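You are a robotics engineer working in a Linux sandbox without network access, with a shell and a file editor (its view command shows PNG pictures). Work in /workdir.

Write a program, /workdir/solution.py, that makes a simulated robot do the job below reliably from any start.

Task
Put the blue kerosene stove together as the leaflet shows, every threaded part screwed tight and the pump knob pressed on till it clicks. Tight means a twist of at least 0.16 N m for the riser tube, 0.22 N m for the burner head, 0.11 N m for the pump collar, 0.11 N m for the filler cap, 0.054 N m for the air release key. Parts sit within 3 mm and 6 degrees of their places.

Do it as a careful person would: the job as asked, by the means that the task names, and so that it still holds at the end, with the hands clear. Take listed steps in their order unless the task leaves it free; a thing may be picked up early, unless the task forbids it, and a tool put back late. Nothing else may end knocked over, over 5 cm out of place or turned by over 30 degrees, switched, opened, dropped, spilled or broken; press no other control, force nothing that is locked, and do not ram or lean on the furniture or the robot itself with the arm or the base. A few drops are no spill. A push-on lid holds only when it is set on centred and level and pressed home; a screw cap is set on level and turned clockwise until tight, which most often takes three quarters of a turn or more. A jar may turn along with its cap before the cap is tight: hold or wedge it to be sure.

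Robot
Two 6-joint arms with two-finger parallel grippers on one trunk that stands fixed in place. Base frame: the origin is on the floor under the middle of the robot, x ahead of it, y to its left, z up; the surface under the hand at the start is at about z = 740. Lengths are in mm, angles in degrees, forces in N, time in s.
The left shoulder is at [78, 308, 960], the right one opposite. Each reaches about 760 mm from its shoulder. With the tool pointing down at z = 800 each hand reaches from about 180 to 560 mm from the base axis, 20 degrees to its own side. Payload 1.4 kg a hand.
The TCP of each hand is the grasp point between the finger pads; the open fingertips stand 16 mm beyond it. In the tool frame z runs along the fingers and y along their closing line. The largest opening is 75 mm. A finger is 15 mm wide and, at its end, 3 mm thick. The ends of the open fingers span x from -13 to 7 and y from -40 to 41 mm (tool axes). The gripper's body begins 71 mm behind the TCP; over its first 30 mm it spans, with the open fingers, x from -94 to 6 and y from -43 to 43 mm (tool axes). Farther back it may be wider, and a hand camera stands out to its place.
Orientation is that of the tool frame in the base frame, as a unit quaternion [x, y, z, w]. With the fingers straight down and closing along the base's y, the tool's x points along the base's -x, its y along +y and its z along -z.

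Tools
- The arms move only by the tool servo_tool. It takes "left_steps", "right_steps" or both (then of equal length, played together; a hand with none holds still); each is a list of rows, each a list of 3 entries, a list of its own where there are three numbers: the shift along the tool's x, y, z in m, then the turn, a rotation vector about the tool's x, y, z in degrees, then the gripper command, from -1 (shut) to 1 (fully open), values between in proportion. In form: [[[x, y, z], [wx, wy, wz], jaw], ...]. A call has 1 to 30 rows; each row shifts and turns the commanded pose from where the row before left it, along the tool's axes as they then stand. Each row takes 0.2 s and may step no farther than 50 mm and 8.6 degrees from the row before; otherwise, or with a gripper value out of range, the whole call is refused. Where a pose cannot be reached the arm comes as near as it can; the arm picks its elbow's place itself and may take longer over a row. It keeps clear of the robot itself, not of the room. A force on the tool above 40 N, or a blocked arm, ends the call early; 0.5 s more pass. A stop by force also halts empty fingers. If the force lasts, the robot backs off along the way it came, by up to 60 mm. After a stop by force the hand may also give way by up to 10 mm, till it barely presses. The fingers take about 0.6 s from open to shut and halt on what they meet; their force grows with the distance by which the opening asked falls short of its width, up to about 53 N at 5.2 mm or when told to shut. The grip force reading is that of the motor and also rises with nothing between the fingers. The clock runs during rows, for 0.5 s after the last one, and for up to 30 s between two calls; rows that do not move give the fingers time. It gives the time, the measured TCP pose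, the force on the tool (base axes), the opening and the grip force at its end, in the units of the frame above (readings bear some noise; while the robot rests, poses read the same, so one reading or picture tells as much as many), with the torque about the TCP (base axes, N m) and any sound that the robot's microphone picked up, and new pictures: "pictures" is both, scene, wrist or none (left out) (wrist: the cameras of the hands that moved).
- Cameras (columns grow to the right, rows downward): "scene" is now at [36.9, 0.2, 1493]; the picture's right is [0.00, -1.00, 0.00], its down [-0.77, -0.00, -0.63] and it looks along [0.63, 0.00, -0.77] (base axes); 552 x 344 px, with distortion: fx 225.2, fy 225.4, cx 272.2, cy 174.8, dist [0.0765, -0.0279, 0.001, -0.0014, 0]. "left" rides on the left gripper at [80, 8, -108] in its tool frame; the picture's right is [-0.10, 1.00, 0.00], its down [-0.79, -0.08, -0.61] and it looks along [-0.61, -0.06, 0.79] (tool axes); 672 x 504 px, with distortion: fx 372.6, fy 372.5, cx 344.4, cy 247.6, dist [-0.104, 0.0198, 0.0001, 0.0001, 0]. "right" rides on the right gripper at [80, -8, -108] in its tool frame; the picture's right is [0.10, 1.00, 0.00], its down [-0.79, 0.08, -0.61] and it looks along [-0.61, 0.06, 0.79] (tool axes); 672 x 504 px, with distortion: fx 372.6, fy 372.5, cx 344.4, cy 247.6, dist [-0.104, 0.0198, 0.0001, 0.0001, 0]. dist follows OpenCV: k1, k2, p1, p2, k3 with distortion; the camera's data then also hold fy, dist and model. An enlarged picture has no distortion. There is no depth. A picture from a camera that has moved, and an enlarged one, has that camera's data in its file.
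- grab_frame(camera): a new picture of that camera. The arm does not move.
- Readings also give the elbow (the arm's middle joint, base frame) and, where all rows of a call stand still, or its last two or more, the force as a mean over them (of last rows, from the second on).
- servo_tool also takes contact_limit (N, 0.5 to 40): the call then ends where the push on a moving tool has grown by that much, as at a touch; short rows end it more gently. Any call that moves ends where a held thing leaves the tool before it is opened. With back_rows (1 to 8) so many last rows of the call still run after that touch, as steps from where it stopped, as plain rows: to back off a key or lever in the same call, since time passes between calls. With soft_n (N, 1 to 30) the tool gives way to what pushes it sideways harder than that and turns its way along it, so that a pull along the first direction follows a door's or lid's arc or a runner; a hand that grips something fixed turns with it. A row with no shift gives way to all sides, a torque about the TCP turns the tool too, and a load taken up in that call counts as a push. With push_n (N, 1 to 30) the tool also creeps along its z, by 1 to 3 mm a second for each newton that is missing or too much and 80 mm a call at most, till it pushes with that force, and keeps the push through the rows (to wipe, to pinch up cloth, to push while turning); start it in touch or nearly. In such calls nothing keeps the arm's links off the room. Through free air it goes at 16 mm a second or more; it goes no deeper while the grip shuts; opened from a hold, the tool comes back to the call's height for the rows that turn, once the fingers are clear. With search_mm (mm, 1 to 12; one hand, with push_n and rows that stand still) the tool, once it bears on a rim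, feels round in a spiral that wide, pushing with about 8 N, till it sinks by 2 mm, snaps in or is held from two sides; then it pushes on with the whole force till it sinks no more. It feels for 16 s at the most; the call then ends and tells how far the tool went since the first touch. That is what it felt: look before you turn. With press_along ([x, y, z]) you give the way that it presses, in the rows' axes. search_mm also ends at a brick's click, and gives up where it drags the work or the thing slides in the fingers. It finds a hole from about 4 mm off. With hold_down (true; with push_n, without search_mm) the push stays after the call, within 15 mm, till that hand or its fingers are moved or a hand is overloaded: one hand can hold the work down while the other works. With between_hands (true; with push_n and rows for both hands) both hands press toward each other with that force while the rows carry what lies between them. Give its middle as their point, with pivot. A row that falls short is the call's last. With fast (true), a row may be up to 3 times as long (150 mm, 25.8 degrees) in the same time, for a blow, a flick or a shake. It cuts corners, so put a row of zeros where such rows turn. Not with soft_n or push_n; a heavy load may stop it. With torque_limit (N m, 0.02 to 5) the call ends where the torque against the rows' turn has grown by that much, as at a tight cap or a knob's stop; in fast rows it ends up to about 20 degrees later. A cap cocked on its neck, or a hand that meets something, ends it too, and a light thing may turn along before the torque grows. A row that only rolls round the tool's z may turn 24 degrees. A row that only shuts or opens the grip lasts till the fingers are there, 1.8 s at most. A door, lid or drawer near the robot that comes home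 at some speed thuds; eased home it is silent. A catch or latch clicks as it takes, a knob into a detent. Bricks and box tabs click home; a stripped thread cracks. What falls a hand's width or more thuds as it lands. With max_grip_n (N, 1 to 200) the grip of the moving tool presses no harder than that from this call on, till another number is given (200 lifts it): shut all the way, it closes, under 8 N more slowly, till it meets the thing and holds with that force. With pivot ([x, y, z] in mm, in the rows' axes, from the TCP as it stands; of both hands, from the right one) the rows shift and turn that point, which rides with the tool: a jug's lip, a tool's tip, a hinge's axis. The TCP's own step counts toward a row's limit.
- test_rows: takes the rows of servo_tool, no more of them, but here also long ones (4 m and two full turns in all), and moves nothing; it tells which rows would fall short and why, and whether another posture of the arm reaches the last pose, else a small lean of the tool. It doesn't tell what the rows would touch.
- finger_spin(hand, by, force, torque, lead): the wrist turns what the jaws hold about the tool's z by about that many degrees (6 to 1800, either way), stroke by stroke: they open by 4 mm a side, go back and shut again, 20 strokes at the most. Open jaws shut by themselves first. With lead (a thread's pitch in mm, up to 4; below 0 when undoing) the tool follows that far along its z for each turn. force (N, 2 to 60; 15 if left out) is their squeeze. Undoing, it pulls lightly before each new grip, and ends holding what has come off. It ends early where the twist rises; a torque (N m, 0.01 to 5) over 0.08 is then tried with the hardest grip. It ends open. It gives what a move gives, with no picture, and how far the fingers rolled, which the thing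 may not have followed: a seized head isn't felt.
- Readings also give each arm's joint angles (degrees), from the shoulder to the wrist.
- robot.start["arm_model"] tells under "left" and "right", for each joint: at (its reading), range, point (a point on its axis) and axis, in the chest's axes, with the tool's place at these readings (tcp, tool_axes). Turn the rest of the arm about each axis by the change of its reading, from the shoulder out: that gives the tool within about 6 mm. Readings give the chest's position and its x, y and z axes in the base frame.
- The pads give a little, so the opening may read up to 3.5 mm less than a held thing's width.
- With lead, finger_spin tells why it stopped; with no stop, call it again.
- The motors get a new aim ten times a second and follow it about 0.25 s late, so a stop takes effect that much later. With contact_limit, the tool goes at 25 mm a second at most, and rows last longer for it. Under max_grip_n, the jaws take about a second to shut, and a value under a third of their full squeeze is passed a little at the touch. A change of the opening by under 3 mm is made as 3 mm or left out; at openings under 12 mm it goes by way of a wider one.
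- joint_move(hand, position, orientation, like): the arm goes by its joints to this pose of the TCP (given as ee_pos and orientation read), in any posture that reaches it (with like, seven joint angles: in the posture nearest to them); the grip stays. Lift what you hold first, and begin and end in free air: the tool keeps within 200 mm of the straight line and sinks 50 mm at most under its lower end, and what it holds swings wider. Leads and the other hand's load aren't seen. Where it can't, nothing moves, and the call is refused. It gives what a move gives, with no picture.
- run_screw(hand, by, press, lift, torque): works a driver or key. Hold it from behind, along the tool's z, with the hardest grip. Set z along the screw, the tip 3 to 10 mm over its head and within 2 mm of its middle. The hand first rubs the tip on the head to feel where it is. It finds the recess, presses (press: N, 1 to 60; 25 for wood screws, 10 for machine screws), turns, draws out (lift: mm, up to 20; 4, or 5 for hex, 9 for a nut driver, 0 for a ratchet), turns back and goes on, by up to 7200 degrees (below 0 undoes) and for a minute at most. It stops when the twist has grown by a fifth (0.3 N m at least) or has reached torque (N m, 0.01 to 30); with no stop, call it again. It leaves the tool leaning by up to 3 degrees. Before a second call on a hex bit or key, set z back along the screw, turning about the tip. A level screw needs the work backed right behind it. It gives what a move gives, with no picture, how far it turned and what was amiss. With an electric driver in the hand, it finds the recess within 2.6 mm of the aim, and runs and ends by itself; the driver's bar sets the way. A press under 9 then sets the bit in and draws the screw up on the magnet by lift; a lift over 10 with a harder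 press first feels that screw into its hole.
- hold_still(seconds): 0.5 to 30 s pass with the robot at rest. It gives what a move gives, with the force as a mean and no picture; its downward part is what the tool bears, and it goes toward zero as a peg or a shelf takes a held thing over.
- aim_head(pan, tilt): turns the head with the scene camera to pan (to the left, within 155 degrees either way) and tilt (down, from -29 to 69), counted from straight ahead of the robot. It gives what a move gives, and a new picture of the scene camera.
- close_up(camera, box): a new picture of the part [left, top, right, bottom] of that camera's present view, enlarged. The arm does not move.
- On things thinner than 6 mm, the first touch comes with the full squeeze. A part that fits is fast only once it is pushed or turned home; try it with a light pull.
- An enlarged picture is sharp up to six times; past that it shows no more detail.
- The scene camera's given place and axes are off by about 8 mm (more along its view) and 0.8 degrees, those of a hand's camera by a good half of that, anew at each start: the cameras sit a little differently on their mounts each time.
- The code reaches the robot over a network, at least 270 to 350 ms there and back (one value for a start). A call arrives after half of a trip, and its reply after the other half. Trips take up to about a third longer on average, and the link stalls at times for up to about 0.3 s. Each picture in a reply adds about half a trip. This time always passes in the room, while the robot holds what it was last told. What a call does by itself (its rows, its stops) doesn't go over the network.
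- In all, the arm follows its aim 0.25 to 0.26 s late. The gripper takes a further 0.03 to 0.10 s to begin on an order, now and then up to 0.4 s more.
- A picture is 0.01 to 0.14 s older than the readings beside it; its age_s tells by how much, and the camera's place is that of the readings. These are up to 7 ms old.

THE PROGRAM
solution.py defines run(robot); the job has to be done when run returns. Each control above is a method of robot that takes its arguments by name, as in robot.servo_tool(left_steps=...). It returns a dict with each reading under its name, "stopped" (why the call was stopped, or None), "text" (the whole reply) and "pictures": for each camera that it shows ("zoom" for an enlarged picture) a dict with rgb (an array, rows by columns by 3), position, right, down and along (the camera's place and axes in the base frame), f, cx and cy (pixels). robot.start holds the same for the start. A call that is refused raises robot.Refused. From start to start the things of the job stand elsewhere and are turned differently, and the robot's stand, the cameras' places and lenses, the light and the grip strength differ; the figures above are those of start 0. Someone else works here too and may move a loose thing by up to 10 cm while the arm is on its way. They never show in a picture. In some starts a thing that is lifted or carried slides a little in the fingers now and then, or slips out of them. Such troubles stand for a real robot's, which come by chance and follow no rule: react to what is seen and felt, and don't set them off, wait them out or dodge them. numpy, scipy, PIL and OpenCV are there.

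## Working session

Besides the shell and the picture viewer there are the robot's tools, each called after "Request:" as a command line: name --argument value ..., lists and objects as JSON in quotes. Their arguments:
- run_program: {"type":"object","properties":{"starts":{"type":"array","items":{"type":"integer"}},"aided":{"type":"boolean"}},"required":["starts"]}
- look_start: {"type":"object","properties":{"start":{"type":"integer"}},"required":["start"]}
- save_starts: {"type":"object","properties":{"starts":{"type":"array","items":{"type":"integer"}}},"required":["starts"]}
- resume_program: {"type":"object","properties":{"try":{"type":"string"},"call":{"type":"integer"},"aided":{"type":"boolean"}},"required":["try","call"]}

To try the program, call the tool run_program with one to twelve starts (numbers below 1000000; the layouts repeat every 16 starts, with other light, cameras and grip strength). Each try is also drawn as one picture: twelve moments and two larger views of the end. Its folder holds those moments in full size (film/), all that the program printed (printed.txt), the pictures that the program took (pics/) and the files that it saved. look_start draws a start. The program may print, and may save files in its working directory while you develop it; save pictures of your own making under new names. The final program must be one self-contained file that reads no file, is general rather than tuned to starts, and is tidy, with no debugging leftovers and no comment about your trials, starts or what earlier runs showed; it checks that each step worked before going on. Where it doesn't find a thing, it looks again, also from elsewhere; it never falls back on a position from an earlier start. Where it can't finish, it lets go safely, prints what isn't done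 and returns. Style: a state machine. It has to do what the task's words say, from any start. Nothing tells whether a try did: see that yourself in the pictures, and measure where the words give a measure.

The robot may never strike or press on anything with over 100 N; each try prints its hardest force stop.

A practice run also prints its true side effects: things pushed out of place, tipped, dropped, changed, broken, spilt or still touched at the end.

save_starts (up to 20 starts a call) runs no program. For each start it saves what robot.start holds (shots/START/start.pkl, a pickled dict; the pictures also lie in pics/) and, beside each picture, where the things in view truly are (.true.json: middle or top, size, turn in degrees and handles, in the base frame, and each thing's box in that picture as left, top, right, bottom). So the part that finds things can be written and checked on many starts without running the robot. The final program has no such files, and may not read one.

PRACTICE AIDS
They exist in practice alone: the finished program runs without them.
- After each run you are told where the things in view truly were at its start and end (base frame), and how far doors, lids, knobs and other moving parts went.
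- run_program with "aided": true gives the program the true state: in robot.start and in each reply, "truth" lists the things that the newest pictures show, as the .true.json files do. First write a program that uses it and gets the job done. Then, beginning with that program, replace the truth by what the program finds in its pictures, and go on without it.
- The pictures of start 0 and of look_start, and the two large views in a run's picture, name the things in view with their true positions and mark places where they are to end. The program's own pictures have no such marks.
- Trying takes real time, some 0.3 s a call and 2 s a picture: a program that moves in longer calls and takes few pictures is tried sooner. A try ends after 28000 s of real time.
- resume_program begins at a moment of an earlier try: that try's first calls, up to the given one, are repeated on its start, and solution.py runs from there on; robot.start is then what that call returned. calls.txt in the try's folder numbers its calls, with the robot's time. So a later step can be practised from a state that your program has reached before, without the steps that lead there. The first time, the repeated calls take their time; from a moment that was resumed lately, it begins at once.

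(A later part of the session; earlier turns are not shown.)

```bash
cd /workdir; cat src/b_vision.py src/c_models.py
```

```text
from a_geom import *


# ---------------------------------------------------------------------------
# Pictures, solid models, and fitting the edges of a model to a picture
# ---------------------------------------------------------------------------

NOTHING, WOOD, BLUE, BRASS, STEEL, MIRROR, BLACK, RED, GREY, HOLE, DARK_WOOD = range(11)
# By material, how its tone (log red/green, log green/blue, log brightness) differs from the table's.
TONES = np.array([(np.nan, np.nan, np.nan), (0, 0, 0), (-0.8, -0.75, -0.1), (0, 0.5, 0), (-0.22, -0.25, 0.3),
                  (np.nan, np.nan, np.nan), (-0.18, -0.22, -0.9), (0.9, -0.15, -0.1), (-0.22, -0.26, -0.6),
                  (np.nan, np.nan, -1.8), (0.07, -0.09, -0.5)])
TONE_WEIGHTS = vec(1, 1, 0.05)


def tones_of(colours):
    red, green, blue = np.moveaxis(np.log(colours + 4), -1, 0)
    return np.stack([red - green, green - blue, (red + green + blue) / 3], -1)


def ramp(values, low, high):
    return np.clip((values - low) / (high - low), 0, 1)


def sample(image, pixels):
    grid = np.asarray(pixels, np.float32).reshape(len(pixels), -1, 2)
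    found = cv2.remap(image, grid, None, cv2.INTER_LINEAR, borderMode=cv2.BORDER_REPLICATE)
    return found.reshape(np.shape(pixels)[:-1] + image.shape[2:])


class View:
    """A picture with its lens; frame is the camera's pose (x right, y down, z along)."""

    def __init__(self, picture):
        self.rgb = picture['rgb']
        self.height, self.width = self.rgb.shape[:2]
        self.focal = vec(picture['f'], picture.get('fy', picture['f']))
        self.centre = vec(picture['cx'] - 0.5, picture['cy'] - 0.5)
        self.lens = np.array(picture.get('dist', np.zeros(5)), float)
        axes = np.c_[picture['right'], picture['down'], picture['along']]
        self.told = pose(picture['position'], Rotation.from_matrix(axes).as_matrix())
        self.frame = self.told
        self.gripper = []
        self.smooth = cv2.GaussianBlur(self.rgb.astype(np.float32), (0, 0), 0.8)

    @property
    def eye(self):
        return self.frame[:3, 3]

    def project(self, points):
        local = (np.asarray(points, float) - self.eye) @ self.frame[:3, :3]
        depth = np.maximum(local[..., 2], 1.0)
        x, y = local[..., 0] / depth, local[..., 1] / depth
        k1, k2, p1, p2, _ = self.lens
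        r2 = np.minimum(x * x + y * y, 2.6)
        gain = 1 + k1 * r2 + k2 * r2 * r2
        bent = np.stack([x * gain + 2 * p1 * x * y + p2 * (r2 + 2 * x * x),
                         y * gain + 2 * p2 * x * y + p1 * (r2 + 2 * y * y)], -1)
        return bent * self.focal + self.centre

    def rays(self, pixels):
        flat = ((np.asarray(pixels, float) - self.centre) / self.focal).reshape(-1, 1, 2)
        if self.lens.any():
            flat = cv2.undistortPoints(flat, np.eye(3), self.lens)
        flat = flat.reshape(-1, 2)
        return unit(np.c_[flat, np.ones(len(flat))]) @ self.frame[:3, :3].T

    def on_level(self, pixels, height):
        rays = self.rays(pixels)
        return self.eye + rays * ((height - self.eye[2]) / np.minimum(rays[:, 2], -1e-3))[:, None]

    def holds(self, pixels, border=0):
        return ((pixels >= border) & (pixels <= vec(self.width, self.height) - 1 - border)).all(-1)

    @cached_property
    def likeness(self):
        """By material, how much each pixel looks like it."""
        tones = tones_of(self.smooth)
        table = tones[::3, ::3][(abs(tones[::3, ::3, :2] - (0.3, 0.35)) < (0.18, 0.2)).all(-1)]
        tones -= np.median(table, 0) if len(table) > 200 else vec(0.23, 0.28, 4.5)
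        redder, yellower, brighter = np.moveaxis(tones, -1, 0)
        brass, blue = ramp(yellower + 0.2 * np.maximum(brighter, 0), 0.15, 0.3), ramp(-redder - yellower, 0.8, 1.05)
        red = ramp(redder, 0.35, 0.6) * (1 - brass)
        plain = ramp(-redder - yellower, 0.1, 0.22) * (1 - blue)
        return {WOOD: ramp(-np.hypot(redder, yellower), -0.13, -0.06), BRASS: brass, BLUE: blue, RED: red,
                BLACK: plain * ramp(-brighter, -0.1, 0.3), STEEL: plain * ramp(brighter, -0.5, -0.1),
                DARK_WOOD: ramp(redder - yellower, 0.03, 0.08) * (1 - red) * ramp(-brighter, -0.3, 0),
                HOLE: ramp(-brighter, 0.1, 0.6)}


def spread(length, step):
    count = max(int(length / step), 1)
    return (np.arange(count) + 0.5) / count


class Lathe:
    """A turned shape about an upright axis. The profile (r, z) runs from the bottom outward, up and inward."""

    def __init__(self, profile, material, at=(0, 0, 0), rims=None):
        self.profile, self.material, self.at = np.array(profile, float), material, vec(*at)
        self.rims = range(len(profile)) if rims is None else rims
        low, high = self.profile[:, 1].min(), self.profile[:, 1].max()
        self.middle = self.at + UP * (low + high) / 2
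        self.reach = math.hypot(self.profile[:, 0].max(), (high - low) / 2)

    def moved(self, frame):
        return Lathe(self.profile, self.material, apply(frame, self.at), self.rims)

    def edges(self, eye, step):
        """Points and directions of the rims and of the outline seen from eye."""
        eye = eye - self.at
        points, tangents = [np.zeros((0, 3))], [np.zeros((0, 3))]
        for r, z in self.profile[list(self.rims)]:
            if r > 0:
                angle = 2 * np.pi * spread(max(2 * np.pi * r, 16 * step), step)
                points.append(np.c_[r * np.cos(angle), r * np.sin(angle), np.full(len(angle), z)])
                tangents.append(np.c_[-np.sin(angle), np.cos(angle), 0 * angle])
        for (r0, z0), (r1, z1) in zip(self.profile, self.profile[1:]):
            if z1 - z0 < 1.5:
                continue
            cosine = (r0 + (r1 - r0) * (eye[2] - z0) / (z1 - z0)) / max(math.hypot(*eye[:2]), 1e-6)
            for side in (-1, 1) if abs(cosine) < 1 else ():
                outward = toward(heading(eye) + side * math.degrees(math.acos(cosine)))
                start, run = outward * r0 + UP * z0, outward * (r1 - r0) + UP * (z1 - z0)
                along = spread(norm(run), step)
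                points.append(start + along[:, None] * run)
                tangents.append(np.tile(unit(run), (len(along), 1)))
        return np.concatenate(points) + self.at, np.concatenate(tangents)

    def depth(self, eye, rays):
        eye = eye - self.at
        square, mixed, start = (rays[:, :2] ** 2).sum(1), rays[:, :2] @ eye[:2], eye[:2] @ eye[:2]
        nearest = np.full(len(rays), np.inf)
        for (r0, z0), (r1, z1) in zip(self.profile, self.profile[1:]):
            if abs(z1 - z0) < 1e-6:
                t = (z0 - eye[2]) / rays[:, 2]
                r2 = start + 2 * mixed * t + square * t * t
                trials = [(t, (r2 >= min(r0, r1) ** 2) & (r2 <= max(r0, r1) ** 2))]
            else:
                slope = (r1 - r0) / (z1 - z0)
                base, growth = r0 + slope * (eye[2] - z0), slope * rays[:, 2]
                a, b = square - growth ** 2, mixed - base * growth
                root = np.sqrt(b * b - a * (start - base ** 2))
                trials = [(t, abs(eye[2] + t * rays[:, 2] - (z0 + z1) / 2) <= abs(z1 - z0) / 2)
                          for t in ((-b - root) / a, (-b + root) / a)]
            for t, hit in trials:
                nearest = np.where(hit & (t > 0) & (t < nearest), t, nearest)
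        return nearest


class Loft:
    """A convex shape with flat faces between two rings of corners, anticlockwise seen from the top."""

    def __init__(self, bottom, top, material, uprights=True):
        self.bottom, self.top = np.array(bottom, float), np.array(top, float)
        self.material, self.uprights = material, uprights
        sides = unit(np.cross(np.roll(self.top, -1, 0) - self.top, self.top - self.bottom))
        axis = unit(np.cross(self.top, np.roll(self.top, -1, 0)).sum(0))
        self.normals = np.vstack([sides, axis, -axis])
        self.offsets = np.r_[(sides * self.top).sum(1), self.top[0] @ axis, -self.bottom[0] @ axis]
        corners = np.vstack([self.bottom, self.top])
        self.middle = corners.mean(0)
        self.reach = np.linalg.norm(corners - self.middle, axis=1).max()

    def moved(self, frame):
        return Loft(apply(frame, self.bottom), apply(frame, self.top), self.material, self.uprights)

    def edges(self, eye, step):
        lines = [(ring[i - 1], ring[i]) for ring in (self.bottom, self.top) for i in range(len(ring))]
        lines += list(zip(self.bottom, self.top)) if self.uprights else []
        points, tangents = [], []
        for start, end in lines:
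            along = spread(norm(end - start), step)
            points.append(start + along[:, None] * (end - start))
            tangents.append(np.tile(unit(end - start), (len(along), 1)))
        return np.concatenate(points), np.concatenate(tangents)

    def depth(self, eye, rays):
        closing = rays @ self.normals.T
        t = (self.offsets - self.normals @ eye) / closing
        enter, leave = np.where(closing < 0, t, 0).max(1), np.where(closing >= 0, t, np.inf).min(1)
        return np.where(enter < leave, enter, np.inf)


def rectangle(x, y, z):
    return [(x[0], y[0], z), (x[1], y[0], z), (x[1], y[1], z), (x[0], y[1], z)]


def prism(outline, low, high, material, frame=np.eye(4), uprights=True):
    rings = (apply(frame, [(x, y, z) for x, y, *_ in outline]) for z in (low, high))
    return Loft(*rings, material, uprights)


def block(x, y, z, material, frame=np.eye(4)):
    return prism(rectangle(x, y, 0), z[0], z[1], material, frame)


def cast(scene, eye, rays, table):
    """Depth and material of what the rays meet first; scene is a list of (shapes, frame)."""
    with np.errstate(all='ignore'):
        depth = np.where(rays[:, 2] < 0, (table - eye[2]) / rays[:, 2], np.inf)
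        material = np.where(np.isfinite(depth), WOOD, NOTHING)
        for shapes, frame in scene:
            local_eye, local_rays = apply(inverse(frame), eye), rays @ frame[:3, :3]
            for shape in shapes:
                gap = shape.middle - local_eye
                near = np.flatnonzero(gap @ gap - (local_rays @ gap) ** 2 <= shape.reach ** 2)
                if len(near):
                    found = shape.depth(local_eye, local_rays[near])
                    closer = found < depth[near]
                    depth[near[closer]], material[near[closer]] = found[closer], shape.material
    return depth, material


class Edges:
    """The visible edge points of a body in one view, with how strongly the picture shows an edge beside each."""

    def __init__(self, view, shapes, frame, others, table, span, spacing=5.0):
        self.view = view
        eye = apply(inverse(frame), view.eye)
        parts = [s.edges(eye, max(spacing * norm(s.middle - eye) / view.focal[0], 0.3)) for s in shapes]
        local, tangents = (np.concatenate(column) for column in zip(*parts))
        points, tangents = apply(frame, local), tangents @ frame[:3, :3].T
        pixels = view.project(points)
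        index = np.flatnonzero(view.holds(pixels, 3) & ((points - view.eye) @ view.frame[:3, 2] > 20))
        scene = [(shapes, frame)] + others
        sight = points[index] - view.eye
        depth, _ = cast(scene, view.eye, unit(sight), table - 0.5)
        self.index = index = index[depth > np.linalg.norm(sight, axis=1) - 0.5]
        self.local, self.pixels = local[index], pixels[index]
        along = unit(view.project(points[index] + 0.2 * tangents[index]) - self.pixels)
        self.normals = np.c_[-along[:, 1], along[:, 0]]
        self.offsets = np.arange(-span, span + 0.01, 0.5 if span <= 8 else 1.0)
        self.strength = np.zeros((len(index), len(self.offsets)))
        self.outline = np.zeros(len(index), bool)
        if len(index):
            before, after = (cast(scene, view.eye, view.rays(self.pixels + side * self.normals), table)[1]
                             for side in (-1.5, 1.5))
            self.measure(along, before, after)

    def measure(self, along, before, after):
        line = self.pixels[:, None] + self.offsets[:, None] * self.normals[:, None]
        colours = sum(sample(self.view.smooth, line + shift * along[:, None]) for shift in (-1.5, 0, 1.5)) / 3
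        step = self.offsets[1] - self.offsets[0]
        light = np.linalg.norm(colours, axis=2).mean(1, keepdims=True) + 25
        change = np.linalg.norm(np.gradient(colours, step, axis=1), axis=2) / light
        expected = np.nan_to_num(TONES[after] - TONES[before])
        contrast = expected ** 2 @ TONE_WEIGHTS
        self.outline = contrast > 0.02
        share = (np.gradient(tones_of(colours), step, axis=1) * (expected * TONE_WEIGHTS)[:, None]).sum(2)
        share = np.maximum(share, 0) / np.maximum(contrast, 0.02)[:, None]
        self.strength = np.where(self.outline[:, None], np.cbrt(change * share ** 2) * 0.7, 0.5 * change)
        self.strength *= self.view.holds(line, 1)

    def shift(self, frame):
        """How far the points of the body at frame have moved across their edges, in pixels."""
        return ((self.view.project(apply(frame, self.local)) - self.pixels) * self.normals).sum(1)

    def targets(self, shift, blur):
        """Where each edge lies in the picture, looking about blur pixels around shift, and the trust in it."""
        window = np.exp(-0.5 * ((self.offsets - shift[:, None]) / blur) ** 2)
        peak = (self.strength * window).argmax(1)
        near = np.exp(-0.5 * ((self.offsets - self.offsets[peak, None]) / 1.5) ** 2) * self.strength ** 3 + 1e-15
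        target = (near * self.offsets).sum(1) / near.sum(1)
        height = self.strength[np.arange(len(peak)), peak]
        return target, height ** 2 / (height ** 2 + 0.04 ** 2) * np.exp(-0.5 * ((target - shift) / blur) ** 2)


class Fit:
    """Result of fitting a body: its frame, how well each freedom is known, and the share of its outline seen."""

    def __init__(self, frame, centre, information, support, count):
        self.frame, self.centre, self.information = frame, centre, information
        self.support, self.count = support, count


def fit_body(views, shapes, frame, doubt, reach, table, others=(), centre=None):
    """Move a body till its edges lie on those in the views.

    doubt holds the spread of the six freedoms about the first guess, reach is how far off it may be (mm).
    """
    first = frame
    centre = frame[:3, 3] if centre is None else centre
    prior = np.diag(1 / np.maximum(np.array(doubt, float), 1e-3) ** 2) if np.ndim(doubt) == 1 else np.linalg.inv(doubt)
    scales = [view.focal[0] / norm(centre - view.eye) for view in views]
    steps = [nudged(np.eye(4), 0.01 * axis, centre) for axis in np.eye(6)]
    while True:
        last = reach * max(scales) < 5
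        blurs = [max(reach * scale * 0.6, 2.0) for scale in scales]
        sets = [Edges(view, shapes, frame, list(others), table, min(2.2 * blur + 1, 70), 5 if last else 7)
                for view, blur in zip(views, blurs)]
        for narrowing in (1.0, 0.85, 0.7, 0.6, 0.6):
            information, pull, seen, count = np.zeros((6, 6)), np.zeros(6), 0.0, 0
            for edges, blur in zip(sets, blurs):
                if not len(edges.pixels):
                    continue
                shift = edges.shift(frame)
                target, trust = edges.targets(shift, blur * narrowing)
                slopes = np.array([edges.shift(step @ frame) - shift for step in steps]).T / 0.01
                weight = trust * np.where(edges.outline, 1.0, 0.4) / (blur * narrowing) ** 2
                information += slopes.T @ (slopes * weight[:, None])
                pull += slopes.T @ (weight * (target - shift))
                seen, count = seen + (trust[edges.outline] > 0.25).sum(), count + edges.outline.sum()
            gone = twist_between(pose(centre), frame @ inverse(first) @ pose(centre))
            frame = nudged(frame, np.linalg.solve(information + prior, pull - prior @ gone), centre)
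        if last:
            return Fit(frame, centre, information, seen / max(count, 1), count)
        reach *= 0.4
from b_vision import *


def finger_shapes(width):
    shapes = []
    for side in (1, -1):
        rings = [rectangle(x, sorted(side * (width / 2 + y) for y in across), z)
                 for z, x, across in ((15.5, (-7, 5.6), (0, 2.8)), (-2.7, (-21.6, 3.4), (0.1, 6.6)),
                                      (-45, (-58.8, 6.2), (2.5, 20.3)))]
        shapes += [Loft(rings[1], rings[0], GREY), Loft(rings[2], rings[1], GREY)]
    return shapes


def gripper_shapes(width):
    bases = [Loft(rectangle((-94, 7), sorted((side * (width / 2 + 2), side * (width / 2 + 28))), -62),
                  rectangle((-59, 7), sorted((side * (width / 2 + 2), side * (width / 2 + 21))), -45), GREY)
             for side in (1, -1)]
    return finger_shapes(width) + bases + [block((-94, 8), (-width / 2 - 30, width / 2 + 30), (-110, -58), GREY)]


def hole(radius, at):
    return Lathe([(radius, 0), (radius, 0.02), (0, 0.02)], HOLE, at, rims=[1])


DRUM = vec(164.3, 0, 0)
NECK = vec(164.3, -30.2, 118.0)
BARREL = vec(164.3, 30.2, 122.0)
SOCKETS = [flat_pose(77.6 * toward(angle) + UP * 43.2, angle) for angle in (60, 180, 300)]


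def tank_shapes():
    corner = math.degrees(math.acos((94 - 66.3) / DRUM[0]))
    outline = [94 * toward(a) for a in np.linspace(corner, 360 - corner, 50)]
    outline += [DRUM + 66.3 * toward(a) for a in np.linspace(-corner, corner, 34)]
    pipe = [3.95 * toward(a) for a in np.arange(22.5, 360, 45)]
    shapes = [prism(outline, 7, 9.4, BLUE, uprights=False),
              Lathe([(59.8, 9.4), (59.8, 103.4), (61.7, 103.4), (61.7, 104), (0, 104)], BLUE, DRUM, rims=[3]),
              Lathe([(13.6, 9.4), (13.6, 30.7), (2.8, 30.7), (2.8, 39), (0, 39)], BRASS, rims=[0, 1]),
              prism(pipe, 12.6, 105, BRASS, pose((0, 0, 20.6), turn([0, 90, 0]))),
              Lathe([(10.25, -14), (10.25, 0), (0, 0)], BRASS, NECK),
              hole(7.5, NECK),
              Lathe([(11.05, -18), (11.05, 0), (0, 0)], BRASS, BARREL),
              hole(7.6, BARREL)]
    for socket in SOCKETS:
        shapes += [block((-8.37, 8.37), (-7.39, 7.39), (-33.8, 0), BLUE, socket),
                   block((-4.84, 4.84), (-3.84, 3.84), (0, 0.02), HOLE, socket)]
    return shapes


def hexagon(across, z):
    return [across / math.sqrt(3) * toward(angle) + UP * z for angle in range(30, 390, 60)]


def holds(point, width, yaws=range(0, 360, 15)):
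    return [(flat_pose(point, yaw), width) for yaw in yaws]


class Kind:
    """A sort of part; period is the turn after which it looks the same.

    Its holds (frame, width) are places where the fingers can close on it, along the frame's y.
    Its posts (x, y, z, radius) are upright cylinders that stand for it in checks of clearance.
    """

    def __init__(self, name, shapes, radius, height, holds=(), period=0, posts=None, middle=None):
        self.name, self.shapes, self.radius, self.height = name, shapes, radius, height
        self.holds, self.period = holds, period
        self.posts = np.array(posts or [(0, 0, 0, radius), (0, 0, height, radius)], float)
        self.material = shapes[0].material
        self.middle = UP * height / 2 if middle is None else vec(*middle)
        self.reach = max(norm(shape.middle - self.middle) + shape.reach for shape in shapes)


RISER = Kind('riser tube', [
    Lathe([(13.3, 0), (13.3, 6.1), (9, 10), (9, 18.8)], BRASS, rims=[0, 1]),
    Loft(hexagon(25.4, 18.8), hexagon(25.4, 37), BRASS), Loft(hexagon(25.4, 37), hexagon(20.8, 39.1), BRASS, False),
    Lathe([(10.1, 39.1), (10.1, 45.3), (3.9, 45.3), (3.9, 56.2), (3, 57), (0, 57)], BRASS, rims=[1, 2, 4])],
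    14.7, 57, holds(26 * UP, 25.4, range(30, 390, 60)), 60, [(0, 0, 0, 14), (0, 0, 45, 14), (0, 0, 57, 4)])
CUP = Kind('priming cup', [
    Lathe([(4.1, 0), (21, 0), (25.1, 6.9), (25.1, 13), (23, 13), (19, 2), (4.1, 2), (4.1, 0)], BRASS,
          rims=[0, 2, 3, 4, 6])], 25.1, 13, holds(10.5 * UP, 50.2))
HEAD = Kind('burner head', [
    Lathe([(12, 0), (12, 24), (25.15, 33.6), (25.15, 40.3), (21.4, 40.3), (21.4, 32.7), (5.55, 32.7), (5.55, 45),
           (4.5, 46), (0, 46)], BRASS, rims=[2, 3, 4, 6, 8])], 25.15, 46, holds(35 * UP, 50.3),
    posts=[(0, 0, 0, 25), (0, 0, 40.3, 25), (0, 0, 46, 6)])
INNER_CAP = Kind('inner burner cap', [
    Lathe([(10.7, 16.3), (9.3, 18), (0, 18)], STEEL, rims=[0]), Lathe([(10.7, 0), (10.7, 16.3)], MIRROR, rims=[0])],
    10.7, 18, holds(14 * UP, 21.4))
OUTER_CAP = Kind('outer burner cap', [
    Lathe([(20.7, 0), (20.7, 25.3), (19.4, 28), (0, 28)], BLACK, rims=[0, 1, 2])], 20.7, 28, holds(19 * UP, 41.4))
LEG = Kind('leg', [
    block((-4.9, 4.9), (-3.8, 3.8), (0, 154.5), BLACK), block((-31.6, -4.9), (-3.8, 3.8), (135, 144), BLACK)],
    6, 154.5, holds(135 * UP, 7.6, (0, 180)) + holds((-13.35, 0, 139.5), 36.5, (90, 270)), 360,
    [(0, 0, z, 6) for z in range(0, 150, 14)] + [(0, 0, 154.5, 6)] + [(x, 0, 144, 5.5) for x in (-10, -19, -28)])
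RING = Kind('pot ring', [Lathe([(42.5, 0), (70, 0), (70, 4), (42.5, 4), (42.5, 0)], BLACK)]
            + [block((44, 68), (-3.5, 3.5), (4, 20), BLACK, flat_pose((0, 0, 0), angle)) for angle in range(0, 360, 90)],
            70, 20, [hold for a in range(0, 360, 90) for hold in holds(56 * toward(a) + 14 * UP, 24, (a - 90, a + 90))],
            90, [(*56 * toward(a)[:2], 4 if a % 90 else 20, 14) for a in range(0, 360, 10)])
FILLER_CAP = Kind('filler cap', [
    Lathe([(16.5, 0), (16.5, 16.8), (3, 16.8), (3, 23.3), (2, 24), (0, 24)], BRASS, rims=[0, 1, 4])],
    16.5, 24, holds(10.5 * UP, 33), posts=[(0, 0, 0, 16.5), (0, 0, 17, 16.5), (0, 0, 24, 3)])
KEY = Kind('air release key', [
    Lathe([(7.4, 0), (7.4, 9.5), (0, 9.5)], BRASS), block((-11.6, 11.6), (-2.1, 2.1), (10.3, 22), BRASS)],
    12, 22, holds(19 * UP, 4.2, (0, 180)), 180)
PLUNGER = Kind('pump plunger', [
    Lathe([(2.9, 8), (2.9, 99), (0, 99)], MIRROR, rims=[1]), Lathe([(0, 0), (7.3, 0), (7.3, 8), (0, 8)], BLACK)],
    7.4, 99, holds(84 * UP, 5.8),
    posts=[(0, 0, 0, 7.4), (0, 0, 8, 7.4)] + [(0, 0, z, 3) for z in range(19, 100, 10)])
COLLAR = Kind('pump collar', [
    Lathe([(16, 0), (16, 14.5), (15.6, 15), (0, 15)], BRASS, rims=[0, 1]), hole(3.65, (0, 0, 15))],
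    16, 15, holds(10.5 * UP, 32))
KNOB = Kind('pump knob', [
    Lathe([(5.1, 0), (12.9, 7.7), (12.9, 20), (11.3, 22), (0, 22)], RED, rims=[0, 1, 2, 3])],
    12.9, 22, holds(14 * UP, 25.8))
RACK = Kind('rack', [
    block((-100, 100), (-29.7, 54.5), (0, 8.1), DARK_WOOD), block((-100, 100), (-15.8, 16), (8.1, 37.3), DARK_WOOD),
    hole(7.75, (75, 0, 37.3))], 110, 37.3, period=360,
    posts=[(x, 0, 37.3, 20) for x in range(-88, 89, 22)] + [(x, y, 8.1, 26) for x in range(-80, 81, 32) for y in (-8, 33)])
RACK_LEGS = [flat_pose((x, 0, 9), -90) for x in (25, -25, -75)]
RACK_PLUNGER = pose((75, 0, 10))
TANK = Kind('tank', tank_shapes(), 165, 122, period=360, middle=(70, 0, 40), posts=[
    (0, 0, 9.4, 94), (82, 0, 9.4, 80), (*DRUM[:2], 9.4, 66.3), (*DRUM[:2], 104, 61.7), (*NECK, 10.3), (*BARREL, 11),
    (0, 0, 30.7, 13.6), (0, 0, 39, 4)] + [(*socket[:3, 3], 10) for socket in SOCKETS]
    + [(x, 0, 24.6, 6) for x in range(20, 105, 10)])


def loaded_rack(legs):
    shapes = RACK.shapes + [shape.moved(frame) for frame in legs for shape in LEG.shapes]
    return Kind('rack', shapes, 110, 100 if legs else 37, period=360)


class Thing:
    """A part and where it is thought to be: on the table, or at local in what carries it."""

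    def __init__(self, kind, local, carrier=None):
        self.kind, self.local, self.carrier = kind, local, carrier

    @property
    def frame(self):
        return self.local if self.carrier is None else self.carrier.frame @ self.local

    @property
    def place(self):
        return self.frame[:3, 3]

    @property
    def posts(self):
        frame = self.frame
        posts = np.c_[apply(frame, self.kind.posts[:, :3]), self.kind.posts[:, 3]]
        posts[:, 2] += posts[:, 3] * math.sin(math.radians(lean_of(frame)))
        return posts

    def set(self, frame, carrier=None):
        self.local, self.carrier = frame if carrier is None else inverse(carrier.frame) @ frame, carrier


@lru_cache(maxsize=None)
def hull_points(width):
    """Points on the outside of the gripper and its camera, about 10 mm apart where they may come near things."""
    points = []
    for z in np.r_[15.5, 8, np.arange(-2.7, -57, -9)]:
        back = np.interp(-z, [-15.5, 2.7, 45, 57], [-7, -21.6, -58.8, -75])
        outer = np.interp(-z, [-15.5, 2.7, 45, 57], [2.8, 6.6, 20.3, 26])
        for x in np.linspace(back, 5.6, int((5.6 - back) / 10) + 2):
            points += [(x, side * (width / 2 + y), z) for side in (1, -1) for y in (0, outer)]
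    across = max(width / 2 + 29, 46)
    points += [(x, y, -60) for x in np.linspace(-94, 7, 8) for y in np.linspace(-across, across, 9)]
    points += [(x, y, z) for x in (-94, -44, 7) for y in (-44, 0, 44) for z in (-85, -110, -140, -175)]
    points += [(x, y, z) for x in (40, 62, 80, 98) for y in (-24, 0, 24) for z in (-90, -125)]
    return np.array(points)


def gap_between(points, posts):
    """The least distance from points (x, y, z, radius) to posts; below zero where they overlap."""
    if not len(posts):
        return 1e3
    side = np.hypot(points[:, None, 0] - posts[:, 0], points[:, None, 1] - posts[:, 1]) - posts[:, 3] - points[:, 3:]
    over = points[:, None, 2] - posts[:, 2]
    return float((np.hypot(np.maximum(side, 0), np.maximum(over, 0)) + np.minimum(np.maximum(side, over), 0)).min())
```

```bash
cd /workdir; cat src/c_search.py src/f_belief.py src/g_bench.py
```

```text
from c_models import *


# ---------------------------------------------------------------------------
# Searching a picture for parts that stand on the table
# ---------------------------------------------------------------------------

TABLE = 740.0
GOOD_MATCH = 0.6


def pixel_grid(middle, count, step):
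    line = np.arange(-count, count + 1) * step
    return np.stack(np.meshgrid(line + middle[0], line + middle[1]), -1)


class Search:
    """Looks for the shapes of parts among the colours of a view, leaving out what the bodies in hidden cover."""

    def __init__(self, view, hidden):
        self.view = view
        pixels = np.stack(np.meshgrid(np.arange(2, view.width, 4), np.arange(2, view.height, 4)), -1)
        material = cast(hidden, view.eye, view.rays(pixels), TABLE)[1].reshape(pixels.shape[:2])
        clear = cv2.erode((material == WOOD).astype(np.float32), np.ones((3, 3)))
        self.clear = cv2.resize(clear, (view.width, view.height))
        self.clear[[0, -1]] = self.clear[:, [0, -1]] = 0

    def spots(self, kind):
        """Places on the table where a patch of the kind's colour shows, and how wide each patch is."""
        mask = (self.view.likeness[kind.material] * self.clear > 0.5).astype(np.uint8)
        _, _, boxes, middles = cv2.connectedComponentsWithStats(cv2.morphologyEx(mask, cv2.MORPH_CLOSE, np.ones((3, 3))))
        for box, point in zip(boxes[1:], self.view.on_level(middles[1:], TABLE + kind.middle[2]) if mask.any() else ()):
            scale = norm(point - self.view.eye) / self.view.focal[0]
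            if box[4] * scale ** 2 > 0.3 * kind.radius ** 2 and max(box[2:4]) * scale < 6 * kind.reach + 120:
                yield point - UP * kind.middle[2], max(box[2:4]) * scale

    def shows(self, thing):
        """Whether the thing would be in plain sight where it is thought to be."""
        middle, radius = apply(thing.frame, thing.kind.middle), thing.kind.radius
        points = middle + [0.7 * radius * toward(angle) for angle in range(0, 360, 45)]
        steep = unit(self.view.eye - middle)[2] > 0.55 and (middle - self.view.eye) @ self.view.frame[:3, 2] > 40
        return steep and sample(self.clear, self.view.project(points)).mean() > 0.8

    def match(self, kind, frame, span):
        """How well the kind matches at best within span of frame, and where."""
        view, middle = self.view, apply(frame, kind.middle)
        centre, scale = view.project(middle), view.focal[0] / ((middle - view.eye) @ view.frame[:3, 2])
        step = kind.reach * scale / 22
        inner, outer = pixel_grid(centre, 28, step), pixel_grid(centre, 29 + int(span * scale / step), step)
        drawn = cast([(kind.shapes, frame)], view.eye, view.rays(inner), TABLE - 0.5)[1].reshape(inner.shape[:2])
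        body = (drawn > WOOD).astype(np.float32)
        margin = 3 if step > 0.8 else 5
        ring = cv2.dilate(body, np.ones((margin + 4,) * 2)) - cv2.dilate(body, np.ones((margin,) * 2))
        clear = sample(self.clear, outer)

        def total(mask, material=None):
            image = clear if material is None else sample(view.likeness[material], outer) * clear
            return cv2.matchTemplate(image, mask.astype(np.float32), cv2.TM_CCORR)
        shown = {material: total(drawn == material) for material in set(np.unique(drawn)) & set(view.likeness) - {WOOD}}
        weights = {material: (np.maximum(area, 0) + 1) ** -0.5 for material, area in shown.items()}
        filled = sum(total(drawn == material, material) * weights[material] for material in shown)
        filled = filled / (sum(shown[material] * weights[material] for material in shown) + 0.1)
        around = total(ring) + 1
        spilt = (0.6 * total(ring, kind.material) + 0.4 * (around - total(ring, WOOD))) / around
        share = total(body) / (body.sum() + 1)
        quality = (filled - spilt) * (0.85 + 0.15 * share) * (share > 0.45)
        best = np.array(np.unravel_index(quality.argmax(), quality.shape))
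        found = view.on_level(centre + (best[::-1] - (len(quality) - 1) / 2) * step, middle[2])[0]
        return quality.max(), shifted(frame, found - middle)

    def closest(self, kind, place, span, yaw=None):
        """The best match about a place, near that yaw or at any."""
        yaws = np.arange(0, max(kind.period, 1), 15) if yaw is None else [yaw]
        trials = [flat_pose(place, yaw) @ pose(-kind.middle * (1, 1, 0)) for yaw in yaws]
        quality, frame = max((self.match(kind, trial, span) for trial in trials), key=lambda pair: pair[0])
        for spread in (6, 3) if kind.period else (0,):
            trials = [frame @ flat_pose((0, 0, 0), yaw) for yaw in {-spread, 0, spread}]
            quality, frame = max((self.match(kind, trial, 0.2 * kind.reach) for trial in trials), key=lambda pair: pair[0])
        return quality, frame

    def candidates(self, kind, near=None, within=150.0):
        """Matches of the kind, the best first."""
        found = []
        for place, width in self.spots(kind):
            if (near is None or norm((place - near)[:2]) < within + width / 2) and 150 < place[0] < 950:
                found.append(self.closest(kind, place, max(width / 2 - kind.radius, 0) + 0.5 * kind.reach))
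        return sorted(found, key=lambda pair: -pair[0])


def distinct(matches):
    """The best few matches, each at a place of its own."""
    kept = []
    for quality, frame in sorted(matches, key=lambda match: -match[0]):
        if all(norm(frame[:3, 3] - other[:3, 3]) > 18 for _, other in kept):
            kept.append((quality, frame))
    return kept[:3]


def share_out(offers, eye, taken=()):
    """The best choice of at most one match (quality, frame) per kind such that no two claim the same patch."""
    if not offers:
        return 0.0, {}
    (kind, matches), rest = offers[0], offers[1:]
    best = share_out(rest, eye, taken)
    for quality, frame in matches:
        middle = apply(frame, kind.middle)
        apart = [norm(np.cross(middle - other, unit(middle - eye))) > 0.6 * (kind.radius + radius)
                 for other, radius in taken]
        if quality > GOOD_MATCH and all(apart):
            worth, chosen = share_out(rest, eye, (*taken, (middle, kind.radius)))
            if worth + quality - 0.3 > best[0]:
                best = worth + quality - 0.3, {**chosen, kind: frame}
    return best
from e_arm import *


# ---------------------------------------------------------------------------
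# What is known of the arms' and cameras' errors and of the tank's place
# ---------------------------------------------------------------------------

UNMODELLED = np.diag(vec(0.45, 0.45, 0.45, 0.14, 0.14, 0.14) ** 2)


class Belief:
    """Least-squares estimate of all unknowns from the sightings so far."""

    def __init__(self):
        self.values, self.priors, self.spreads = np.zeros(0), np.zeros(0), np.zeros(0)
        self.covariance = np.zeros((0, 0))
        self.sightings = []

    def add(self, priors, spreads):
        """New unknowns; returns their indices."""
        index = np.arange(len(priors)) + len(self.values)
        self.values, self.priors = np.r_[self.values, priors], np.r_[self.priors, priors]
        self.spreads = np.r_[self.spreads, spreads]
        self.covariance = block_diag(self.covariance, np.diag(np.square(spreads)))
        return index

    def slopes(self, predict, index):
        here = predict(self.values)
        steps = np.eye(len(self.values))[index] * 1e-3
        return np.array([twist_between(here, predict(self.values + step)) for step in steps]).T / 1e-3

    def doubt(self, predict, index):
        slopes = self.slopes(predict, index)
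        return slopes @ self.covariance[np.ix_(index, index)] @ slopes.T + UNMODELLED

    def observe(self, predict, index, seen, information):
        """Take in that the pose predict(values) was seen at seen."""
        weight = np.linalg.inv(np.linalg.inv(information + 1e-6 * np.eye(6)) + UNMODELLED)
        self.sightings.append([predict, index, seen, weight, self.slopes(predict, index)])
        for _ in range(3):
            normal = np.diag(self.spreads ** -2.0)
            pull = normal @ (self.priors - self.values)
            for predict, index, seen, weight, slopes in self.sightings:
                miss = twist_between(predict(self.values), seen)
                trust = slopes.T @ weight / (1 + miss @ weight @ miss / 40)
                normal[np.ix_(index, index)] += trust @ slopes
                pull[index] += trust @ miss
            self.covariance = np.linalg.inv(normal)
            self.values = self.values + self.covariance @ pull
            for sighting in self.sightings[-8:]:
                sighting[4] = self.slopes(*sighting[:2])
from f_belief import *


# ---------------------------------------------------------------------------
# The things on the table
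# ---------------------------------------------------------------------------

LOOSE_KINDS = (HEAD, CUP, RISER, FILLER_CAP, COLLAR, KEY, INNER_CAP, OUTER_CAP, KNOB, RING)
FIRM_KINDS = (RISER, CUP, HEAD, FILLER_CAP, COLLAR)
HEAD_AIMS = ((0, 56), (-25, 50), (25, 50), (0, 66), (0, 42))
TILES = [vec(x, y, TABLE + 20) for y in (-290, 340) for x in (380, 650)]


class Trouble(Exception):
    """A step did not work out."""


def zoomed(robot, camera, lens, at, magnify):
    half = vec(lens.width, lens.height) / magnify / 2
    middle = np.clip(lens.project(at), half, vec(lens.width, lens.height) - half)
    box = [int(round(edge)) for edge in np.r_[middle - half, middle + half]]
    return View(robot.close_up(camera=camera, box=box)['pictures']['zoom'])


class Tank(Thing):
    """The tank's place (x, y, yaw) is among the unknowns of the belief."""

    def __init__(self, belief, frame):
        self.kind, self.carrier, self.belief = TANK, None, belief
        self.loosen(15, 4, frame)

    def loosen(self, shift, turning, frame=None):
        frame = self.frame if frame is None else frame
        self.unknowns = self.belief.add([*frame[:2, 3], yaw_of(frame)], [shift, shift, turning])

    @property
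    def frame(self):
        return standing(self.belief.values[self.unknowns])


def standing(place):
    return flat_pose((place[0], place[1], TABLE), place[2])


class Bench:
    """The things on the table, as far as they are known."""

    def __init__(self, robot):
        self.robot, self.belief = robot, Belief()
        self.tank = self.rack = None
        self.parts, self.legs = {}, []
        self.scene_error = np.zeros(3)

    @property
    def things(self):
        return [thing for thing in (self.tank, self.rack, *self.legs, *self.parts.values()) if thing]

    @property
    def loose(self):
        return [thing for kind, thing in self.parts.items() if kind in LOOSE_KINDS and thing.carrier is None]

    def posts(self, without=()):
        return np.vstack([np.zeros((0, 4))] + [thing.posts for thing in self.things if thing not in without])

    def bodies(self, without=()):
        return [(thing.kind.shapes, thing.frame) for thing in self.things if thing not in without]

    def overview(self, aim):
        view = View(self.robot.aim_head(pan=aim[0], tilt=aim[1])['pictures']['scene'])
        view.frame = shifted(view.told, -self.scene_error)
        DEV.view(view, self)  # dev
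        return view

    def tile(self, wide, middle, across=720):
        magnify = wide.width * norm(middle - wide.eye) / (wide.focal[0] * across)
        view = zoomed(self.robot, 'scene', wide, middle, min(magnify, 6))
        view.frame = shifted(view.told, -self.scene_error)
        DEV.view(view, self)  # dev
        return view

    def find_tank(self, wide):
        matches = Search(wide, []).candidates(TANK)
        if matches and matches[0][0] > 0.3:
            frame = matches[0][1]
            view = self.tile(wide, apply(frame, TANK.middle), 520)
            fit = fit_body([view], TANK.shapes, frame, [10, 10, 0.1, 0.01, 0.01, 4], 18, TABLE)
            return standing([*fit.frame[:2, 3], yaw_of(fit.frame)]) if fit.support > 0.45 else None

    def find_rack(self, views, near=None):
        """Look for the rack with what stands in it."""
        contents = [thing for thing in self.legs if thing.carrier is self.rack]
        kind = loaded_rack([leg.local for leg in contents] if self.rack else RACK_LEGS)
        hidden = self.bodies([self.rack, *contents, self.parts.get(PLUNGER), *self.loose])
        matches = [match for view in views for match in Search(view, view.gripper + hidden).candidates(kind, near, 220)]
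        quality, frame = max(matches, key=lambda match: match[0], default=(0, None))
        if quality > GOOD_MATCH and self.rack:
            self.rack.set(frame)
        elif quality > GOOD_MATCH:
            self.rack = Thing(RACK, frame)
            self.legs = [Thing(LEG, local, self.rack) for local in RACK_LEGS]
            self.parts[PLUNGER] = Thing(PLUNGER, RACK_PLUNGER, self.rack)
        return quality > GOOD_MATCH

    def survey(self, aim):
        """Look over the whole table with the head's camera; returns the kinds of loose parts that it shows."""
        wide = self.overview(aim)
        if not self.tank:
            frame = self.find_tank(wide)
            if frame is None:
                return []
            self.tank = Tank(self.belief, frame)
        views = [self.tile(wide, middle) for middle in TILES]
        self.find_rack(views, self.rack and self.rack.place)
        searches = [Search(view, self.bodies(self.loose)) for view in views]
        offers = []
        for kind in LOOSE_KINDS:
            if kind not in self.parts or self.parts[kind].carrier is None:
                matches = [match for search in searches for match in search.candidates(kind)]
                offers.append((kind, distinct(matches)))
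        chosen = share_out(offers, wide.eye)[1]
        for kind, frame in chosen.items():
            self.parts.setdefault(kind, Thing(kind, frame)).set(frame)
        return list(chosen)

    def realign(self, before):
        """Carry the head camera's findings along with the tank, which it had seen at before."""
        error = before[:3, 3] - self.tank.place
        self.scene_error += error
        for thing in (self.rack, *self.loose):
            thing.set(shifted(thing.frame, -error))

    def refresh(self, view, wanted=None):
        """Bring the places of the loose parts in a hand's view up to date; returns those that it shows."""
        search = Search(view, view.gripper + self.bodies(self.loose))
        offers = []
        for thing in self.loose:
            kind, shows = thing.kind, search.shows(thing) and norm(thing.place - view.eye) < 480
            if shows or thing is wanted:
                matches = [search.closest(kind, thing.place, 22, yaw_of(thing.frame))] if shows else []
                if not shows or matches[0][0] < 0.75:
                    matches += [(quality - 0.05, frame) for quality, frame in search.candidates(kind, thing.place)]
                offers.append((kind, distinct(matches)))
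        unseen = [(apply(thing.frame, thing.kind.middle), thing.kind.radius)
                  for thing in self.loose if thing.kind not in dict(offers)]
        chosen = share_out(offers, view.eye, unseen)[1]
        DEV.say('refresh', [(k.name[-6:], round(float(m[0][0]), 2) if m else 0, round(norm(chosen[k][:3, 3] - self.parts[k].place)) if k in chosen else None) for k, m in offers])  # dev
        for kind, frame in chosen.items():
            self.parts[kind].set(frame)
        return [self.parts[kind] for kind in chosen]

    def sight(self, thing, views, shift=4.0, turning=5.0):
        """Fit a thing that stands on the table in views from one place, and learn from it about the arm."""
        view, frozen, middle = views[0], views[0].frame, pose(thing.kind.middle)
        upright = (LEG,) if thing is self.rack else FIRM_KINDS
        contents = [part for part in self.things if part.carrier is thing and part.kind in upright]
        shapes = thing.kind.shapes + [shape.moved(part.local) for part in contents for shape in part.kind.shapes]
        unknowns = thing.unknowns if thing is self.tank else self.belief.add(
            [*thing.place[:2], yaw_of(thing.frame)], [50, 50, 20 if thing.kind.period else 0.01])

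        def predict(values):
            return frozen @ inverse(view.place(values)) @ standing(values[unknowns]) @ middle
        index = np.r_[view.unknowns, unknowns]
        guess = predict(self.belief.values)
        if thing is self.tank:
            doubt = self.belief.doubt(predict, index)
            reach = max(2.5 * math.sqrt(np.trace(doubt[:3, :3])), 5)
        else:
            doubt = self.belief.doubt(predict, view.unknowns)
            doubt += np.diag(vec(shift, shift, 0, 0, 0, turning * bool(thing.kind.period)) ** 2)
            reach = 1.5 * shift
        others = view.gripper + self.bodies([thing, *contents])
        fit = fit_body(views, shapes, guess @ inverse(middle), 4 * doubt, reach, TABLE, others, guess[:3, 3])
        DEV.say('sight', thing.kind.name, round(reach, 1), twist_between(guess, fit.frame @ middle), round(fit.support, 2), fit.count)  # dev
        if fit.support > 0.55:
            self.belief.observe(predict, index, fit.frame @ middle, fit.information)
            if thing is not self.tank:
                thing.set(standing(self.belief.values[unknowns]))
            return fit

    def sight_tank(self, views):
        """Fit the tank, searching the first view for it if it is not where it was."""
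        fit = self.sight(self.tank, views)
        if not fit:
            matches = Search(views[0], views[0].gripper).candidates(TANK, self.tank.place, 300)
            if matches and matches[0][0] > 0.45:
                self.tank.loosen(10, 4, matches[0][1])
                fit = self.sight(self.tank, views)
        return fit
```

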